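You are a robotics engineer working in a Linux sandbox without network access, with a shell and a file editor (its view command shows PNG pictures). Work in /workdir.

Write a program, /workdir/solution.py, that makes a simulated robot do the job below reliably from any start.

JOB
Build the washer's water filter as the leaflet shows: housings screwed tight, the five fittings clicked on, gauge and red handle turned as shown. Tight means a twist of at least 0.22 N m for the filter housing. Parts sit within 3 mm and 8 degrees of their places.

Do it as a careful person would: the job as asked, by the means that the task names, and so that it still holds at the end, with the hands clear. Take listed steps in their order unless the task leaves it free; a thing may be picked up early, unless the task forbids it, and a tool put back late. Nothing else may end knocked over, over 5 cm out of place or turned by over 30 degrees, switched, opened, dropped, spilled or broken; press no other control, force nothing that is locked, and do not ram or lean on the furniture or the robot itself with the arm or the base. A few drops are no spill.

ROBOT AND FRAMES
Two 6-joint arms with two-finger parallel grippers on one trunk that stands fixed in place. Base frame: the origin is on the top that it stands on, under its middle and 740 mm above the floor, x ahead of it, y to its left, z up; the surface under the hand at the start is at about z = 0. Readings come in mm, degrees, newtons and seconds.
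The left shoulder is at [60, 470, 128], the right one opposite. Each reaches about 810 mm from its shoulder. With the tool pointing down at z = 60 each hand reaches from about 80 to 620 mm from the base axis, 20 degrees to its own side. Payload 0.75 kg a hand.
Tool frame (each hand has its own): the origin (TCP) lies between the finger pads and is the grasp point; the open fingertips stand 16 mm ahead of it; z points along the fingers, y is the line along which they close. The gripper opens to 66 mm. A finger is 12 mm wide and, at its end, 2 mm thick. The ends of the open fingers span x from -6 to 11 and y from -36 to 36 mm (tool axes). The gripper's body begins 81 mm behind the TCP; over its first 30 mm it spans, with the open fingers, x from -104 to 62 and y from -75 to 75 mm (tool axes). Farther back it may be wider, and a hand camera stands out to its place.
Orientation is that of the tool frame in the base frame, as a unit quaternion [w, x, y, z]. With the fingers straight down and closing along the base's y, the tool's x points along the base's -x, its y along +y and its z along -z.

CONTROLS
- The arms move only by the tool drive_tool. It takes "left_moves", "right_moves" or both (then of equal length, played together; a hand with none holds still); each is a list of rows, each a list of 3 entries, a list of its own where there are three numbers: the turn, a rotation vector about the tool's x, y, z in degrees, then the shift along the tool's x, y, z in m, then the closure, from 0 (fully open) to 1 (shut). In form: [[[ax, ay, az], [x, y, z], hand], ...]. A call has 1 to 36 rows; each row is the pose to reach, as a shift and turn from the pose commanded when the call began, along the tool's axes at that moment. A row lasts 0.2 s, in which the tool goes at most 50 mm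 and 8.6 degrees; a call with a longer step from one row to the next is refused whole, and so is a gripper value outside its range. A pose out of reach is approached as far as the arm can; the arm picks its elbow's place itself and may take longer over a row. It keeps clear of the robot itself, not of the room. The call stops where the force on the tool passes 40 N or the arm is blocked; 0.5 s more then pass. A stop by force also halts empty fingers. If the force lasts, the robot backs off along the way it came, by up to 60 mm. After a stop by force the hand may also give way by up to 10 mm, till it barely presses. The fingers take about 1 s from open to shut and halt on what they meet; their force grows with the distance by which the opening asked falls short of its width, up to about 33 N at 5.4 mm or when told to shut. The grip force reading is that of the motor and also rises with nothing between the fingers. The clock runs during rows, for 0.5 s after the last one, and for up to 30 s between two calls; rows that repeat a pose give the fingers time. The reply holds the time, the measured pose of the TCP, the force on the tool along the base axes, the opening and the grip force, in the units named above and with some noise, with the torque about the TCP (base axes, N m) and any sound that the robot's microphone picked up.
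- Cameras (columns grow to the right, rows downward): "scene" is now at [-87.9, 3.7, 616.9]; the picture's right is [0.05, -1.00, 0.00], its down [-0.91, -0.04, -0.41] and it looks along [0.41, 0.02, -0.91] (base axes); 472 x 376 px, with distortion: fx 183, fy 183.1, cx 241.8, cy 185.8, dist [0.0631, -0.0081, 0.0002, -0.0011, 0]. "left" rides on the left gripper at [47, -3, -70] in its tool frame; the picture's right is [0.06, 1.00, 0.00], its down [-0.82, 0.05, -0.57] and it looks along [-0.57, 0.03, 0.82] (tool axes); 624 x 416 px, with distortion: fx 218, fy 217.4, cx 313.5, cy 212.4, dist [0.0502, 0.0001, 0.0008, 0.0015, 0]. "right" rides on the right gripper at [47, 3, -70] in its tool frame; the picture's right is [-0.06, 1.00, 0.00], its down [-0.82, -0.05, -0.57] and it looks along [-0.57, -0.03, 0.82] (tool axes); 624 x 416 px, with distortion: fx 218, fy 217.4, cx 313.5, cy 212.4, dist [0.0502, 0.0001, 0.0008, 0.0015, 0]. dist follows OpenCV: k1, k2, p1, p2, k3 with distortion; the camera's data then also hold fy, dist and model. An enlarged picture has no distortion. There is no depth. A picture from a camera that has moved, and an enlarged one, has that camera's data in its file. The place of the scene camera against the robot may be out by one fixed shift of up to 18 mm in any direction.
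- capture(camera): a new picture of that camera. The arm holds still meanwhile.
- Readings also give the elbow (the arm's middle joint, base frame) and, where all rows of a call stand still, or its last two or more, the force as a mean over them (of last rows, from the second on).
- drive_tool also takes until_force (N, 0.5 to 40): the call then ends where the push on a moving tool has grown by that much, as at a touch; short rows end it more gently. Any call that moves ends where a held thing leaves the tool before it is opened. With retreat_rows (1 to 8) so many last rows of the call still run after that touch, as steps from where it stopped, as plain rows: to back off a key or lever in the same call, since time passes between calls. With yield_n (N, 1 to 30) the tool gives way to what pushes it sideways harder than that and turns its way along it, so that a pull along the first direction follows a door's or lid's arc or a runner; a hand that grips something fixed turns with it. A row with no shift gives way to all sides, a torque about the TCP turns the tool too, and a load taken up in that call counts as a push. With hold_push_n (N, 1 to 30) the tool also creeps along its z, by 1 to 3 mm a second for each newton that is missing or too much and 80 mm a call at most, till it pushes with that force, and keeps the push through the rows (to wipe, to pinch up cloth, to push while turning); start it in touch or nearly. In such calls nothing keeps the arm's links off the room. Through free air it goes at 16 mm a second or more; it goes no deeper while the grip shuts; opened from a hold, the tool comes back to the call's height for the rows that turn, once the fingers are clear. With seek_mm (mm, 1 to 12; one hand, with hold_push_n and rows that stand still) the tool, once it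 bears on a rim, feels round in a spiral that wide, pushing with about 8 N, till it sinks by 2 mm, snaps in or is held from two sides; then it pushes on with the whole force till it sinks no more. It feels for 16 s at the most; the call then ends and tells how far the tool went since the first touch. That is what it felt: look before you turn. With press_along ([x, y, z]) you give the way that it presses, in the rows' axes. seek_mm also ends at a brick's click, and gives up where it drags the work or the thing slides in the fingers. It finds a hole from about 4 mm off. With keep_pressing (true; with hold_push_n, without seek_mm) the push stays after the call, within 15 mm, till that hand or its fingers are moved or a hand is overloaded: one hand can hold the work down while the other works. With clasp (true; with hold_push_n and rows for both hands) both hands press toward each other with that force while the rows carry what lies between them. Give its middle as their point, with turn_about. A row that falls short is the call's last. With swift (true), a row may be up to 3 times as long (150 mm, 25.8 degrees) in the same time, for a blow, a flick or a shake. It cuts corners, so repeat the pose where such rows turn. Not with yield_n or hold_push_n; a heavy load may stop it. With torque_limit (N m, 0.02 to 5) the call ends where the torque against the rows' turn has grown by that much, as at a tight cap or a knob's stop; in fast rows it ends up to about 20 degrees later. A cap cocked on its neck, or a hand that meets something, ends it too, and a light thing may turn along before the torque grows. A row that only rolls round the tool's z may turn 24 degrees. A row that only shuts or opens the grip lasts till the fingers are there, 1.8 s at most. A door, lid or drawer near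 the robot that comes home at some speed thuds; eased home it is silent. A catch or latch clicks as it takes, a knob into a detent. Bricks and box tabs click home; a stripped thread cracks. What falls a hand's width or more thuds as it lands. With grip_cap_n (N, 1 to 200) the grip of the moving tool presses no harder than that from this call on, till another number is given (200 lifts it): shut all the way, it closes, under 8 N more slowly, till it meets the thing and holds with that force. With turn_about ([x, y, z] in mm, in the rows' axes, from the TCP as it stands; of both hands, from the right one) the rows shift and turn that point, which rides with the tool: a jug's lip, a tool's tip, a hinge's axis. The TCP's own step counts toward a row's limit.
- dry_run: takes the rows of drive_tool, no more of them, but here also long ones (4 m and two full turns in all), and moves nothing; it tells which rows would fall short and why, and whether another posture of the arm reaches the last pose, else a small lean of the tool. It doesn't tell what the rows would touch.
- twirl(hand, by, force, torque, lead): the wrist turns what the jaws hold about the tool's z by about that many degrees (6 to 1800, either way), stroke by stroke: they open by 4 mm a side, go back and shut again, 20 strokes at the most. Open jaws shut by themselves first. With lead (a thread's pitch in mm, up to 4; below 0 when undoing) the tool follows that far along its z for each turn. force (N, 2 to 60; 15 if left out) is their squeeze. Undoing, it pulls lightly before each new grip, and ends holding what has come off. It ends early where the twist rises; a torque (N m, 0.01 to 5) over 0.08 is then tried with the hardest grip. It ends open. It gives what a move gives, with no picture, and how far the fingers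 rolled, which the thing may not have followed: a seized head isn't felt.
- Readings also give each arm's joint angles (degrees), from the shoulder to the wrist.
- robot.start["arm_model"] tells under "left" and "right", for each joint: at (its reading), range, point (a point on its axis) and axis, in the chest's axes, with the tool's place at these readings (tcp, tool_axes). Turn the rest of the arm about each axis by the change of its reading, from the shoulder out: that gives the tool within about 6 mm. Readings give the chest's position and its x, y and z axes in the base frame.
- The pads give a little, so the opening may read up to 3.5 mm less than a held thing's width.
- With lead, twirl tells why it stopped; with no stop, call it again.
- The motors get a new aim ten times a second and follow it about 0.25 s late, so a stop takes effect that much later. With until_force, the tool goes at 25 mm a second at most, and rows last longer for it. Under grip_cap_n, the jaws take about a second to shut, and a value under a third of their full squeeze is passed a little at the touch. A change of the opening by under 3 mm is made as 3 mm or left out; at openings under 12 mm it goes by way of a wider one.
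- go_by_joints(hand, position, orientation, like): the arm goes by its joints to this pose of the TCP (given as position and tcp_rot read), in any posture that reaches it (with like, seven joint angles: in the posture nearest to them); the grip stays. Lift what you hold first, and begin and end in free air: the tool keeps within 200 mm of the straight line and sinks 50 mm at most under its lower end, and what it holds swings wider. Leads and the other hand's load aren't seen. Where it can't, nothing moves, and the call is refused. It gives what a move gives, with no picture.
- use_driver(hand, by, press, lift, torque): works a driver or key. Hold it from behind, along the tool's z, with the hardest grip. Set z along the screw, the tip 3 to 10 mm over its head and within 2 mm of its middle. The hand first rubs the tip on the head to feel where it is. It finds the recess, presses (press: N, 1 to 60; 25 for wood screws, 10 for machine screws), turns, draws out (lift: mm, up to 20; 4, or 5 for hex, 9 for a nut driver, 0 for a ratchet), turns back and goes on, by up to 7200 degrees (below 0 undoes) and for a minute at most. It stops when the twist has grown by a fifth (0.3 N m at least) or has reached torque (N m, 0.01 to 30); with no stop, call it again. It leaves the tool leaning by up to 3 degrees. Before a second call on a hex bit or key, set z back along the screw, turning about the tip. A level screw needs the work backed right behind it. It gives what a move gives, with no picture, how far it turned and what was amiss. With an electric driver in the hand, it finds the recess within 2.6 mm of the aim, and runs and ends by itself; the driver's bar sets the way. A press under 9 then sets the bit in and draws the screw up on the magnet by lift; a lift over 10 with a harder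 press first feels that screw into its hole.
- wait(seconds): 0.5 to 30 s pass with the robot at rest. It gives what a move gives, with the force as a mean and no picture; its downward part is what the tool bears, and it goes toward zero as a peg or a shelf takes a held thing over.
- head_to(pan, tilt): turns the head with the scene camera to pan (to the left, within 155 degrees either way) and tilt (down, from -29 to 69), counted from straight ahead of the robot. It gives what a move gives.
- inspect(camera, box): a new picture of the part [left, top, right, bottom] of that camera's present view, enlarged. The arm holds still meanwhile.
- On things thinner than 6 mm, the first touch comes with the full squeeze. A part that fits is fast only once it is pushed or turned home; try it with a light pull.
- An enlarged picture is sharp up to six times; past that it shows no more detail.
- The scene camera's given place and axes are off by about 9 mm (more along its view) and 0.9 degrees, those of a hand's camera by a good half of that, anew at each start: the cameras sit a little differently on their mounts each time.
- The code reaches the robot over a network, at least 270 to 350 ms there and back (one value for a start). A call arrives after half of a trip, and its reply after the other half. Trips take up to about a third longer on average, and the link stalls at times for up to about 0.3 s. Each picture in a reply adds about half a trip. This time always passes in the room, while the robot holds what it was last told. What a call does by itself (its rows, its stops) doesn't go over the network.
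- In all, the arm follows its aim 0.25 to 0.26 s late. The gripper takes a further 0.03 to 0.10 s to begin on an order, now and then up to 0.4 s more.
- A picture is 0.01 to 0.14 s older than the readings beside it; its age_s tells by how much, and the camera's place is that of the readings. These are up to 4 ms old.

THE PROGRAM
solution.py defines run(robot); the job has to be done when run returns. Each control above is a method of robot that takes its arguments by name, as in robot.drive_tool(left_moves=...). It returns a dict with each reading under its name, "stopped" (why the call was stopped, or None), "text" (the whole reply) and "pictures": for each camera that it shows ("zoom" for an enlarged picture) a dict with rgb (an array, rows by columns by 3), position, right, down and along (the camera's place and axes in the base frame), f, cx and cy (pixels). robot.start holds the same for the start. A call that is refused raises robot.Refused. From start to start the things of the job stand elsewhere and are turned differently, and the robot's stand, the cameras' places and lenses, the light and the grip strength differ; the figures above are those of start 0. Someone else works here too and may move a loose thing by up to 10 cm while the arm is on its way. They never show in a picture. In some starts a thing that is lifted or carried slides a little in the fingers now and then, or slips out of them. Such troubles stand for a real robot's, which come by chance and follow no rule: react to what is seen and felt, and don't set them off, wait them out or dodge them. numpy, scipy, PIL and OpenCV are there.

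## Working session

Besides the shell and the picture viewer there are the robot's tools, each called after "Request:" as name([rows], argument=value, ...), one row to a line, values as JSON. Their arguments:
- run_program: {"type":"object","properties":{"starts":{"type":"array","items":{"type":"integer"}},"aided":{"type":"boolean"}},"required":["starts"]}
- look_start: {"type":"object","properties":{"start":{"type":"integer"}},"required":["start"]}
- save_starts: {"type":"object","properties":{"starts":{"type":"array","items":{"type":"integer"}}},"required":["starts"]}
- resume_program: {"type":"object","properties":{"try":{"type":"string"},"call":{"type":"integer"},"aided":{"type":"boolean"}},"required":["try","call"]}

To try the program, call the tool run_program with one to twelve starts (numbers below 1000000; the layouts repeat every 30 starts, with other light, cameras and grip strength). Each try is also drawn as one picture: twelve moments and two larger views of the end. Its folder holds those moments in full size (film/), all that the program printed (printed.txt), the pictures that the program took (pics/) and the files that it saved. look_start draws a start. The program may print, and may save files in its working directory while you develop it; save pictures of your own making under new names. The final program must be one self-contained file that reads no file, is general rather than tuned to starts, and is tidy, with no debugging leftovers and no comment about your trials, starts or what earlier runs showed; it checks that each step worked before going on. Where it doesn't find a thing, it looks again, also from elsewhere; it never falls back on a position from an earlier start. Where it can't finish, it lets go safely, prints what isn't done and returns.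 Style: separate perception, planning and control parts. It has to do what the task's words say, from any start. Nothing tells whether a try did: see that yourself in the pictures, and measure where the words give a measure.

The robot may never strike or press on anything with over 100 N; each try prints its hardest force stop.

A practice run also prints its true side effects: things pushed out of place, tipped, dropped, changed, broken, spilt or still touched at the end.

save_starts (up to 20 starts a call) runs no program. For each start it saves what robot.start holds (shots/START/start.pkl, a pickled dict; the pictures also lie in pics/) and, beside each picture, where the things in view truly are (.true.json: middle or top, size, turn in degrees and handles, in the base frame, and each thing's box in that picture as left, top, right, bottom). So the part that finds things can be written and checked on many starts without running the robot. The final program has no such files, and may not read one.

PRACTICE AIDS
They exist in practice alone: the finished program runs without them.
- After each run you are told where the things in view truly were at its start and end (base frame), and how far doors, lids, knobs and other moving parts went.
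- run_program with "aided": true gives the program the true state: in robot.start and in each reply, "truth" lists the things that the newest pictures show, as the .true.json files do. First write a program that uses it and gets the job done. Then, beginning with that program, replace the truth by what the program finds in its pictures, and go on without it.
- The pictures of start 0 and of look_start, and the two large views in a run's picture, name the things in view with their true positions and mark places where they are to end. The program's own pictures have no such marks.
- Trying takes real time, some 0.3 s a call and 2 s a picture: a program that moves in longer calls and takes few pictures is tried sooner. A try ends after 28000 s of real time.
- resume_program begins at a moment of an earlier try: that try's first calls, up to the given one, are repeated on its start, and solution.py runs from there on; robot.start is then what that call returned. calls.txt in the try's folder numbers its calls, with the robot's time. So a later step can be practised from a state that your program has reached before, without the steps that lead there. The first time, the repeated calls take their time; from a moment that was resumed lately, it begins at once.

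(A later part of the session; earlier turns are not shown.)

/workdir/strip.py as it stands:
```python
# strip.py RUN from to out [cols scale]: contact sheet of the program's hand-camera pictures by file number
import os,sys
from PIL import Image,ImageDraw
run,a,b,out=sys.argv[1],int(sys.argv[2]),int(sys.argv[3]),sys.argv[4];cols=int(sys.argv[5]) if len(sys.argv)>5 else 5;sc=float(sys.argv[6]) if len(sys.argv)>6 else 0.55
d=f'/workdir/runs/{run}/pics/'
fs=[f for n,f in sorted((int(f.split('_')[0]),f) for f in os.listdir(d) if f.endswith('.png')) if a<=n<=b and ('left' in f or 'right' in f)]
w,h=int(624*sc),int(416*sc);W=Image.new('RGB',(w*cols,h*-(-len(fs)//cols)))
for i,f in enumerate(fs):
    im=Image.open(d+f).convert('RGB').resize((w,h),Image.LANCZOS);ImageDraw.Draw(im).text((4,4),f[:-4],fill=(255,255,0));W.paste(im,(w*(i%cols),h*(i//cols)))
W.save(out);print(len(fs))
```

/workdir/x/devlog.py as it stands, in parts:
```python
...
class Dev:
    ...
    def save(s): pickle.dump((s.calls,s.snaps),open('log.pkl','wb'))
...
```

View /workdir/runs/044_start236/film.png

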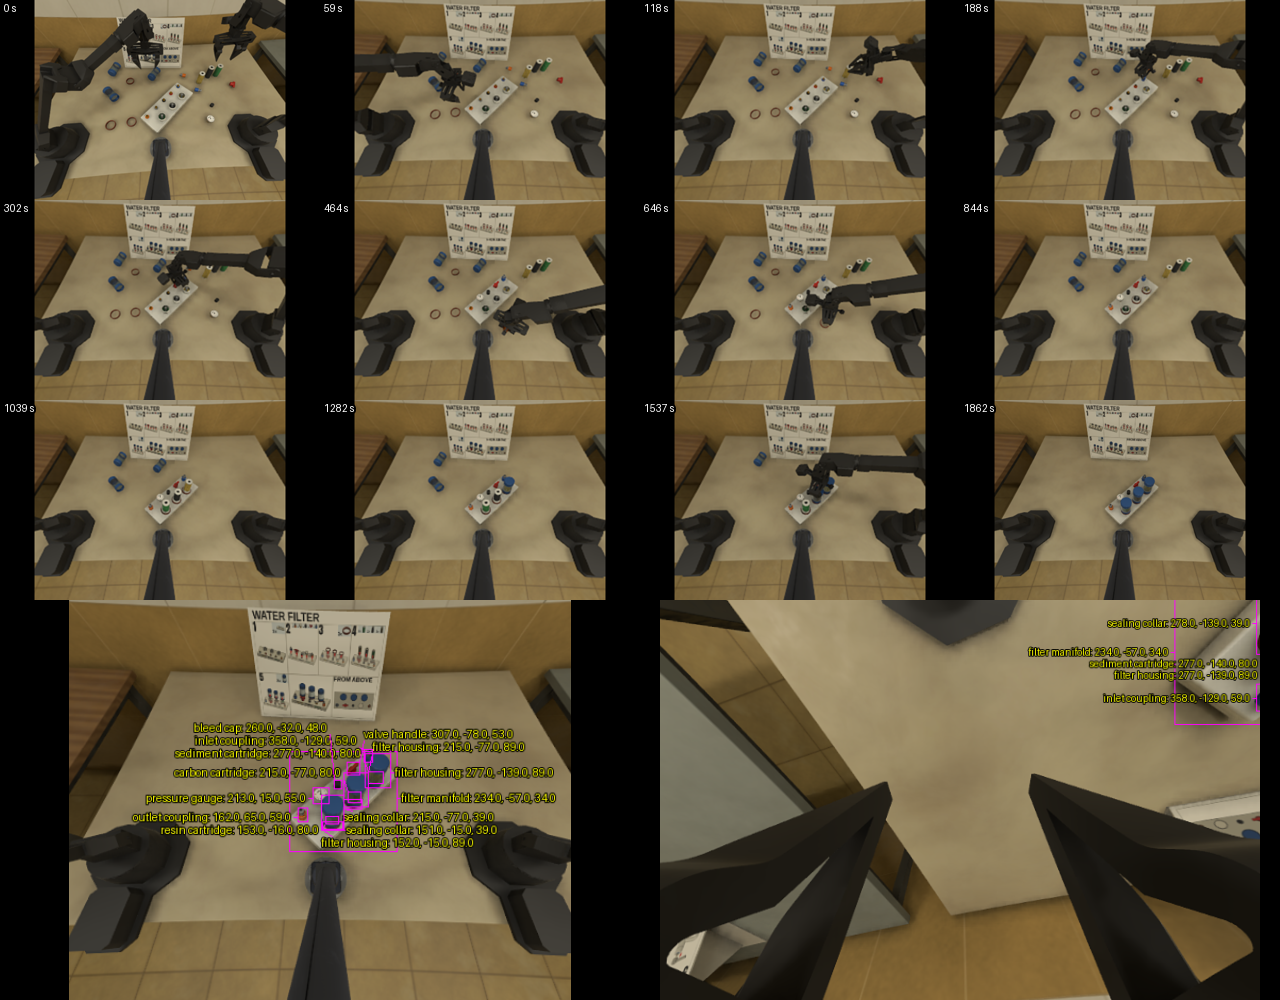

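View /workdir/runs/044_start243/film.png

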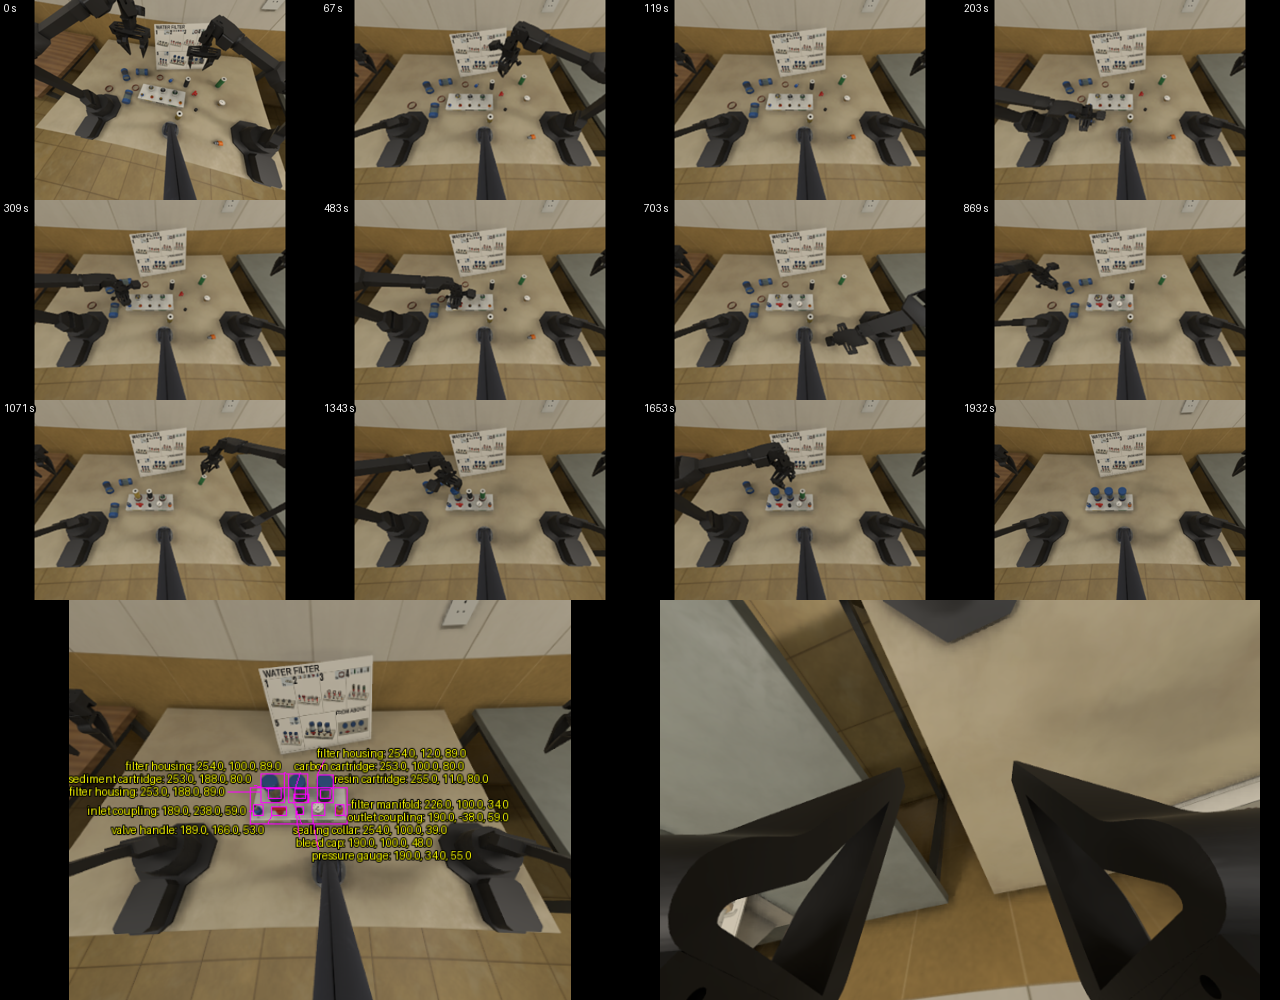

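```bash
cd /workdir && awk '$2>940 && $2<1200 && /capture/' runs/044_start239/calls.txt | tr '\n' ';' | cut -c1-1500; echo; ls runs/044_start239/pics | grep png | sed 's/.png//' | sort -n | tr '\n' ' '; cat runs/044_start239/pics/$(ls runs/044_start239/pics | grep right.json | sort -n | sed -n 60p)
```

```text
1078 954.5 s capture;1127 980.5 s capture;1130 984.0 s capture;1135 991.2 s capture;1137 996.7 s capture;1139 998.8 s capture;1152 1015.8 s capture;1184 1036.0 s capture;1187 1039.3 s capture;1192 1046.5 s capture;1217 1064.9 s capture;1225 1075.7 s capture;1249 1094.8 s capture;1252 1098.2 s capture;1258 1107.3 s capture;1260 1110.9 s capture;1262 1113.0 s capture;1272 1126.2 s capture;1299 1145.7 s capture;1302 1149.2 s capture;1307 1156.6 s capture;1309 1160.5 s capture;1311 1162.6 s capture;

000_left 000_right 000_scene 008_scene 009_zoom 010_zoom 011_zoom 012_zoom 013_zoom 014_zoom 015_zoom 016_zoom 020_left 023_left 027_left 030_left 032_left 035_left 039_right 042_right 046_right 049_right 051_right 054_right 213_left 216_left 222_left 265_left 274_left 299_left 302_left 308_left 320_left 329_left 346_right 349_right 355_right 357_right 359_right 375_right 414_right 418_right 424_right 440_right 449_right 453_right 456_right 461_right 463_right 465_right 480_right 541_right 545_right 551_right 571_right 581_right 586_right 589_right 594_right 597_right 599_right 613_right 626_right 629_right 637_scene 638_zoom 639_zoom 640_zoom 641_zoom 642_zoom 643_zoom 644_zoom 645_zoom 659_right 662_right 668_right 671_right 673_right 688_right 825_right 828_right 834_right 863_right 872_right 888_right 891_right 896_right 905_right 914_right 931_left 934_left 941_left 944_left 946_left 965_left 1061_left 1064_left 1069_left 1085_left 1093_left 1108_right 1111_right 1116_right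 1118_right 1120_right 1132_right 1181_left 1184_left 1190_left 1192_left 1194_left 1207_left 1239_left 1242_left 1248_left 1273_left 1281_left 1305_left 1308_left 1315_left 1317_left 1319_left 1329_left 1356_right 1359_right 1364_right 1367_right 1369_right 1400_right 1425_right 1428_right 1434_right 1436_right 1438_right 1465_right 1468_right 1471_right 1477_right 1481_right 1483_right 1510_right 1527_left 1530_left 1536_left 1542_left 1550_left 1555_right 1558_right 1564_right 1566_right 1571_right 1581_right 1584_right 1600_right 1616_right 1634_right 1653_right 1686_right 1689_right 1695_right 1713_right 1722_right 1728_right 1731_right 1737_right 1739_right 1743_right 1755_right 1758_right 1775_right 1792_right 1807_right 1829_right 1939_left 1942_left 1948_left 1972_left 1980_left 2051_left 2054_left 2060_left 2079_left 2086_left 2091_left 2094_left 2099_left 2101_left 2105_left 2114_left 2117_left 2134_left 2149_left 2164_left 2192_left {"position": [181.9, -369.7, 198.6], "right": [-0.1433, 0.9895, 0.0196], "down": [0.826, 0.1087, 0.5531], "along": [0.5452, 0.0954, -0.8329], "f": 218.0, "cx": 313.5, "cy": 212.4, "fy": 217.4, "dist": [0.0502, 0.0001, 0.0008, 0.0015, 0], "model": "radial", "age_s": 0.033}
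```

```bash
cd /workdir && python3 strip.py 044_start239 1180 1370 v/s239.png 4 0.62
```

```text
22
```

View /workdir/v/s239.png

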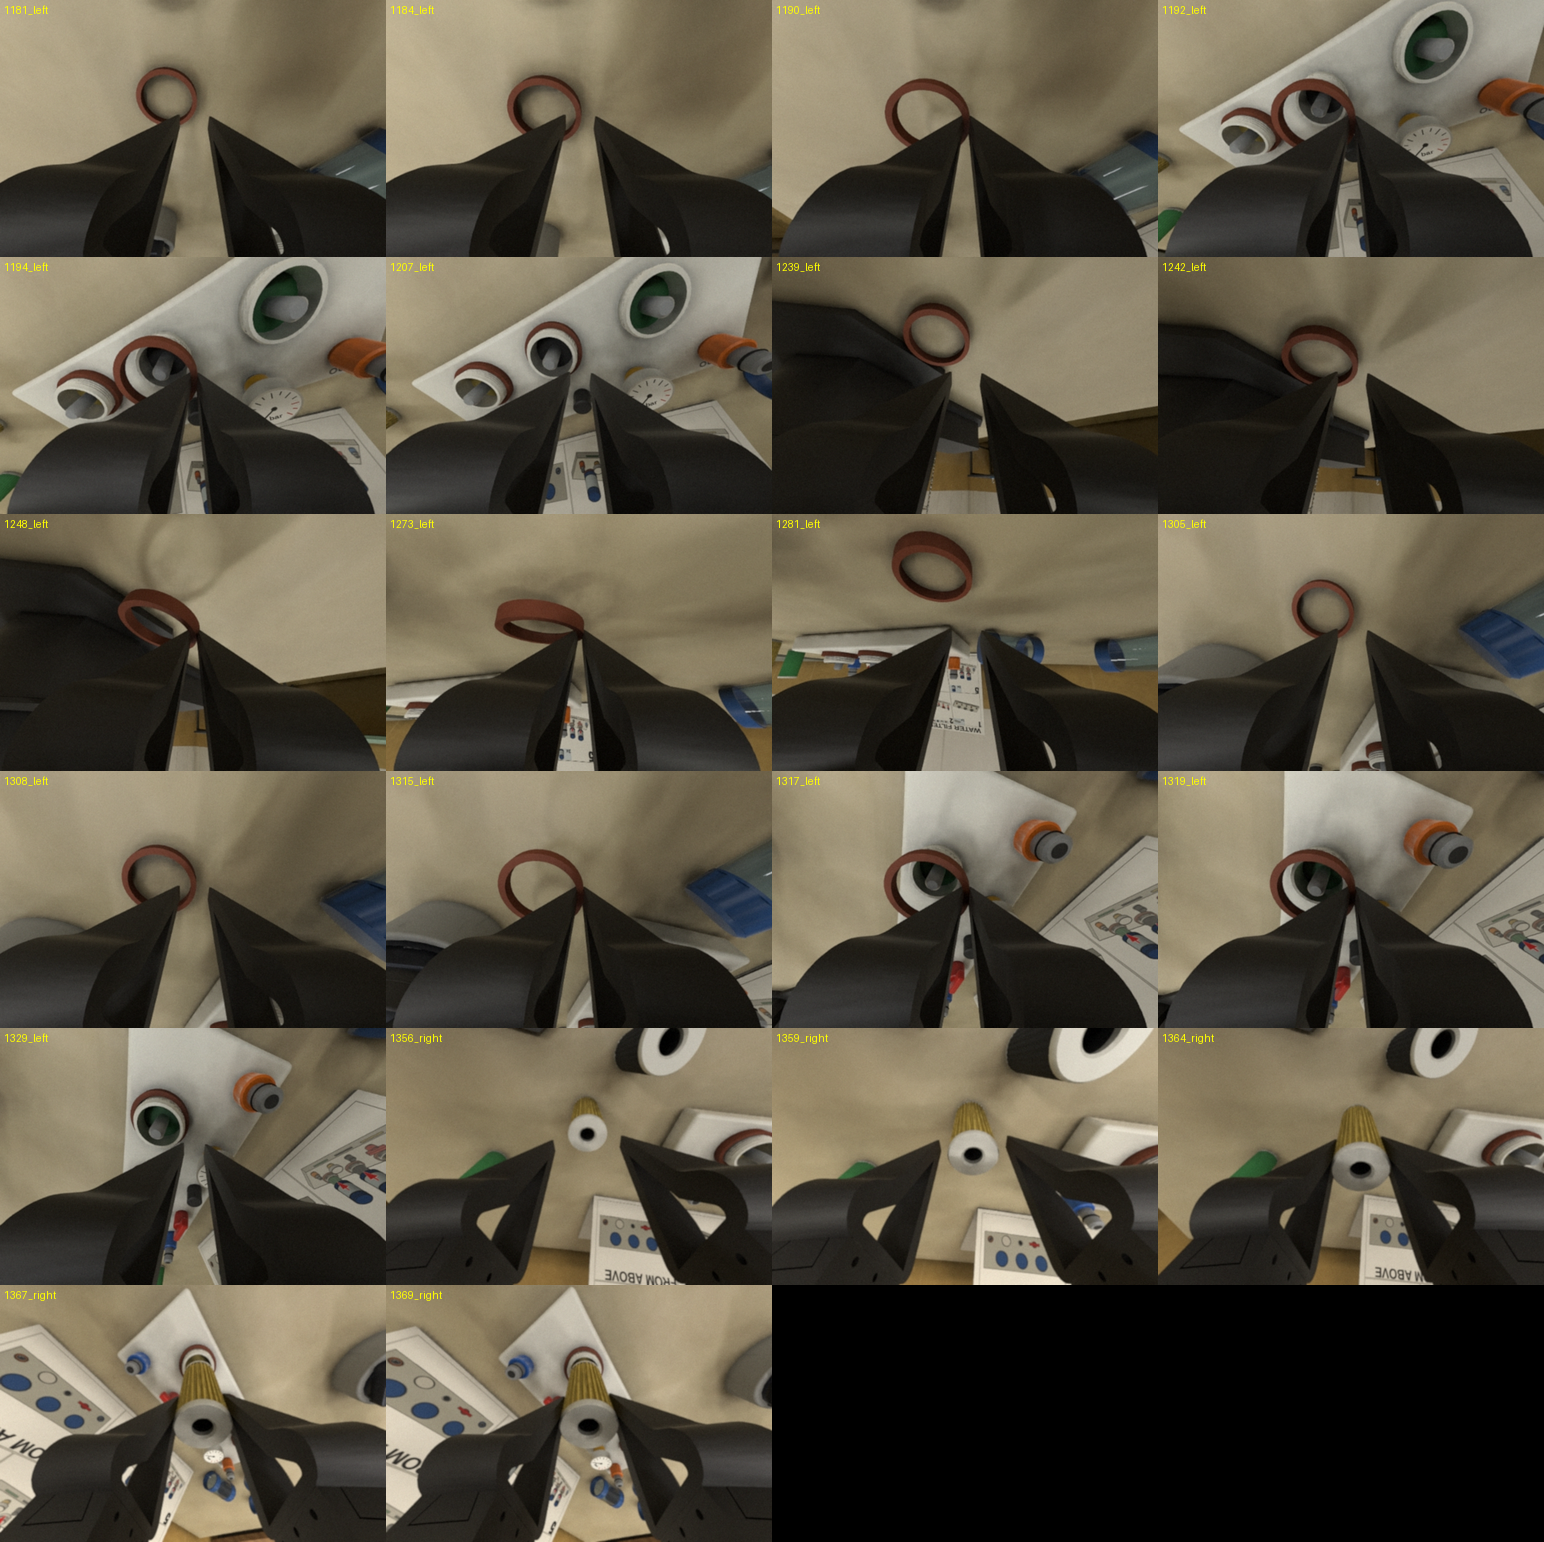

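```bash
cd /workdir && cmp solution.py runs/044_start245/solution.py && echo "same file as tested"; grep -nE "DEV|#D|open\(|pickle|truth|np\.load|imread|sleep" solution.py; grep -niE "(#|\"\"\").*(trial|start [0-9]|earlier run|practice|seed)" solution.py; grep -n "print(" solution.py; sed -n 1,30p solution.py; grep -nA1 "^# =====" solution.py | grep -v "====" | grep "# " ; ls runs/044_start236/pics | grep scene.png | sort -n | tr '\n' ' '
python3 - <<'E'
import os
from PIL import Image,ImageDraw
rows=[]
for run in ('044_start236','044_start239'):
    d=f'/workdir/runs/{run}/pics/'
    fs=sorted((int(f.split('_')[0]),f) for f in os.listdir(d) if f.endswith('.png') and 'zoom' not in f)
    i=[k for k,(n,f) in enumerate(fs) if 'scene' in f and n>20][0]
    rows.append([d+f for _,f in fs[i-2:i+3]])
w,h=374,250
W=Image.new('RGB',(5*w,2*h))
for r,row in enumerate(rows):
    for c,f in enumerate(row):
        im=Image.open(f).convert('RGB').resize((w,h),Image.LANCZOS);ImageDraw.Draw(im).text((4,4),f[-30:],fill=(255,255,0));W.paste(im,(c*w,r*h))
W.save('/workdir/v/slips044.png')
E
```

```text
same file as tested
946:        """Likely poses of things at the seeds, the best first; floor gives the support's height at a spot."""
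2357:                print(f"While clearing the hands: {trouble}")
2385:                print(f"{task}: {trouble}")
2407:    print("Not done: " + ", ".join(kind.name for kind, _ in undone) if undone else "The water filter is built.")
"""Builds the washer's water filter: five fittings, three collars, three cartridges and three housings.

Perception fits solid models of the things to the pictures, and learns the errors of the arms and the cameras from
views of the manifold. Planning chooses hands, grasps, resting places and routes. Control carries out one step of the
leaflet after the other, checks each by sight, sound or twist, and looks round and tries again if one goes wrong.
"""

import contextlib
import functools
import itertools
import math
from dataclasses import dataclass, replace

import cv2
import numpy as np
from scipy.spatial import ConvexHull
from scipy.spatial.distance import cdist
from scipy.spatial.transform import Rotation


# ======================================================================================
# Geometry (millimetres and degrees throughout; a pose is a 4 x 4 matrix)
# ======================================================================================

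UP = np.array([0.0, 0.0, 1.0])
TOOL_DOWN = np.diag([-1.0, 1.0, -1.0])


def unit(v):
    v = np.asarray(v, float)
22-# Geometry (millimetres and degrees throughout; a pose is a 4 x 4 matrix)
106-# Solids: the pieces from which the models of the parts and of the fingers are made
224-# Models of the things (z runs from a part's mouth to its top) and of the robot
375-# The arms' kinematics
452-# Perception: fitting the outline of a model to the edges in a picture
660-# Perception: what the pictures tell about the errors of the arms and the cameras
758-# Perception: finding things by the colours that nothing known explains
995-# Perception: keeping the world and the calibration up to date with the three cameras
1223-# Planning: what stands where, and how much room there is
1391-# Planning: grasps, and the moves that bring a part upright to the hand that can mount it
1654-# Control: moving one hand accurately with soft, sticky joints
1867-# Control: taking, putting down and mounting the parts
000_scene.png 009_scene.png 1087_scene.png 
```

View /workdir/v/slips044.png

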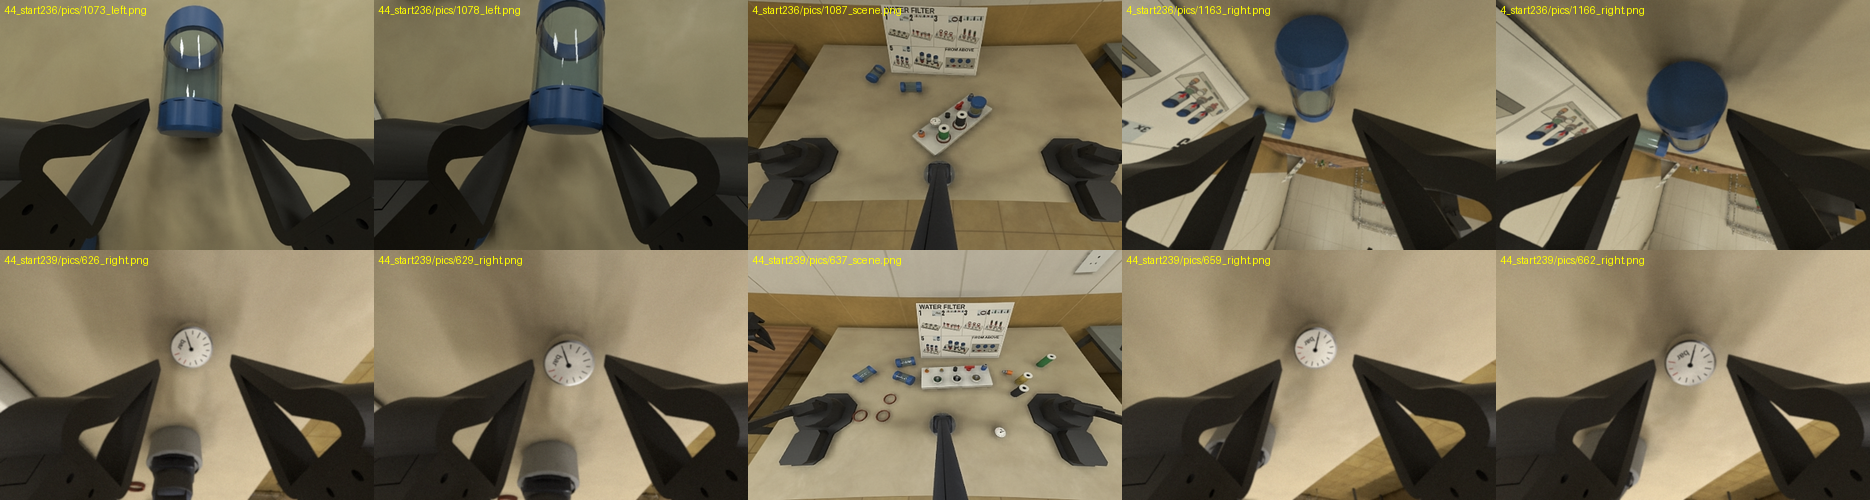

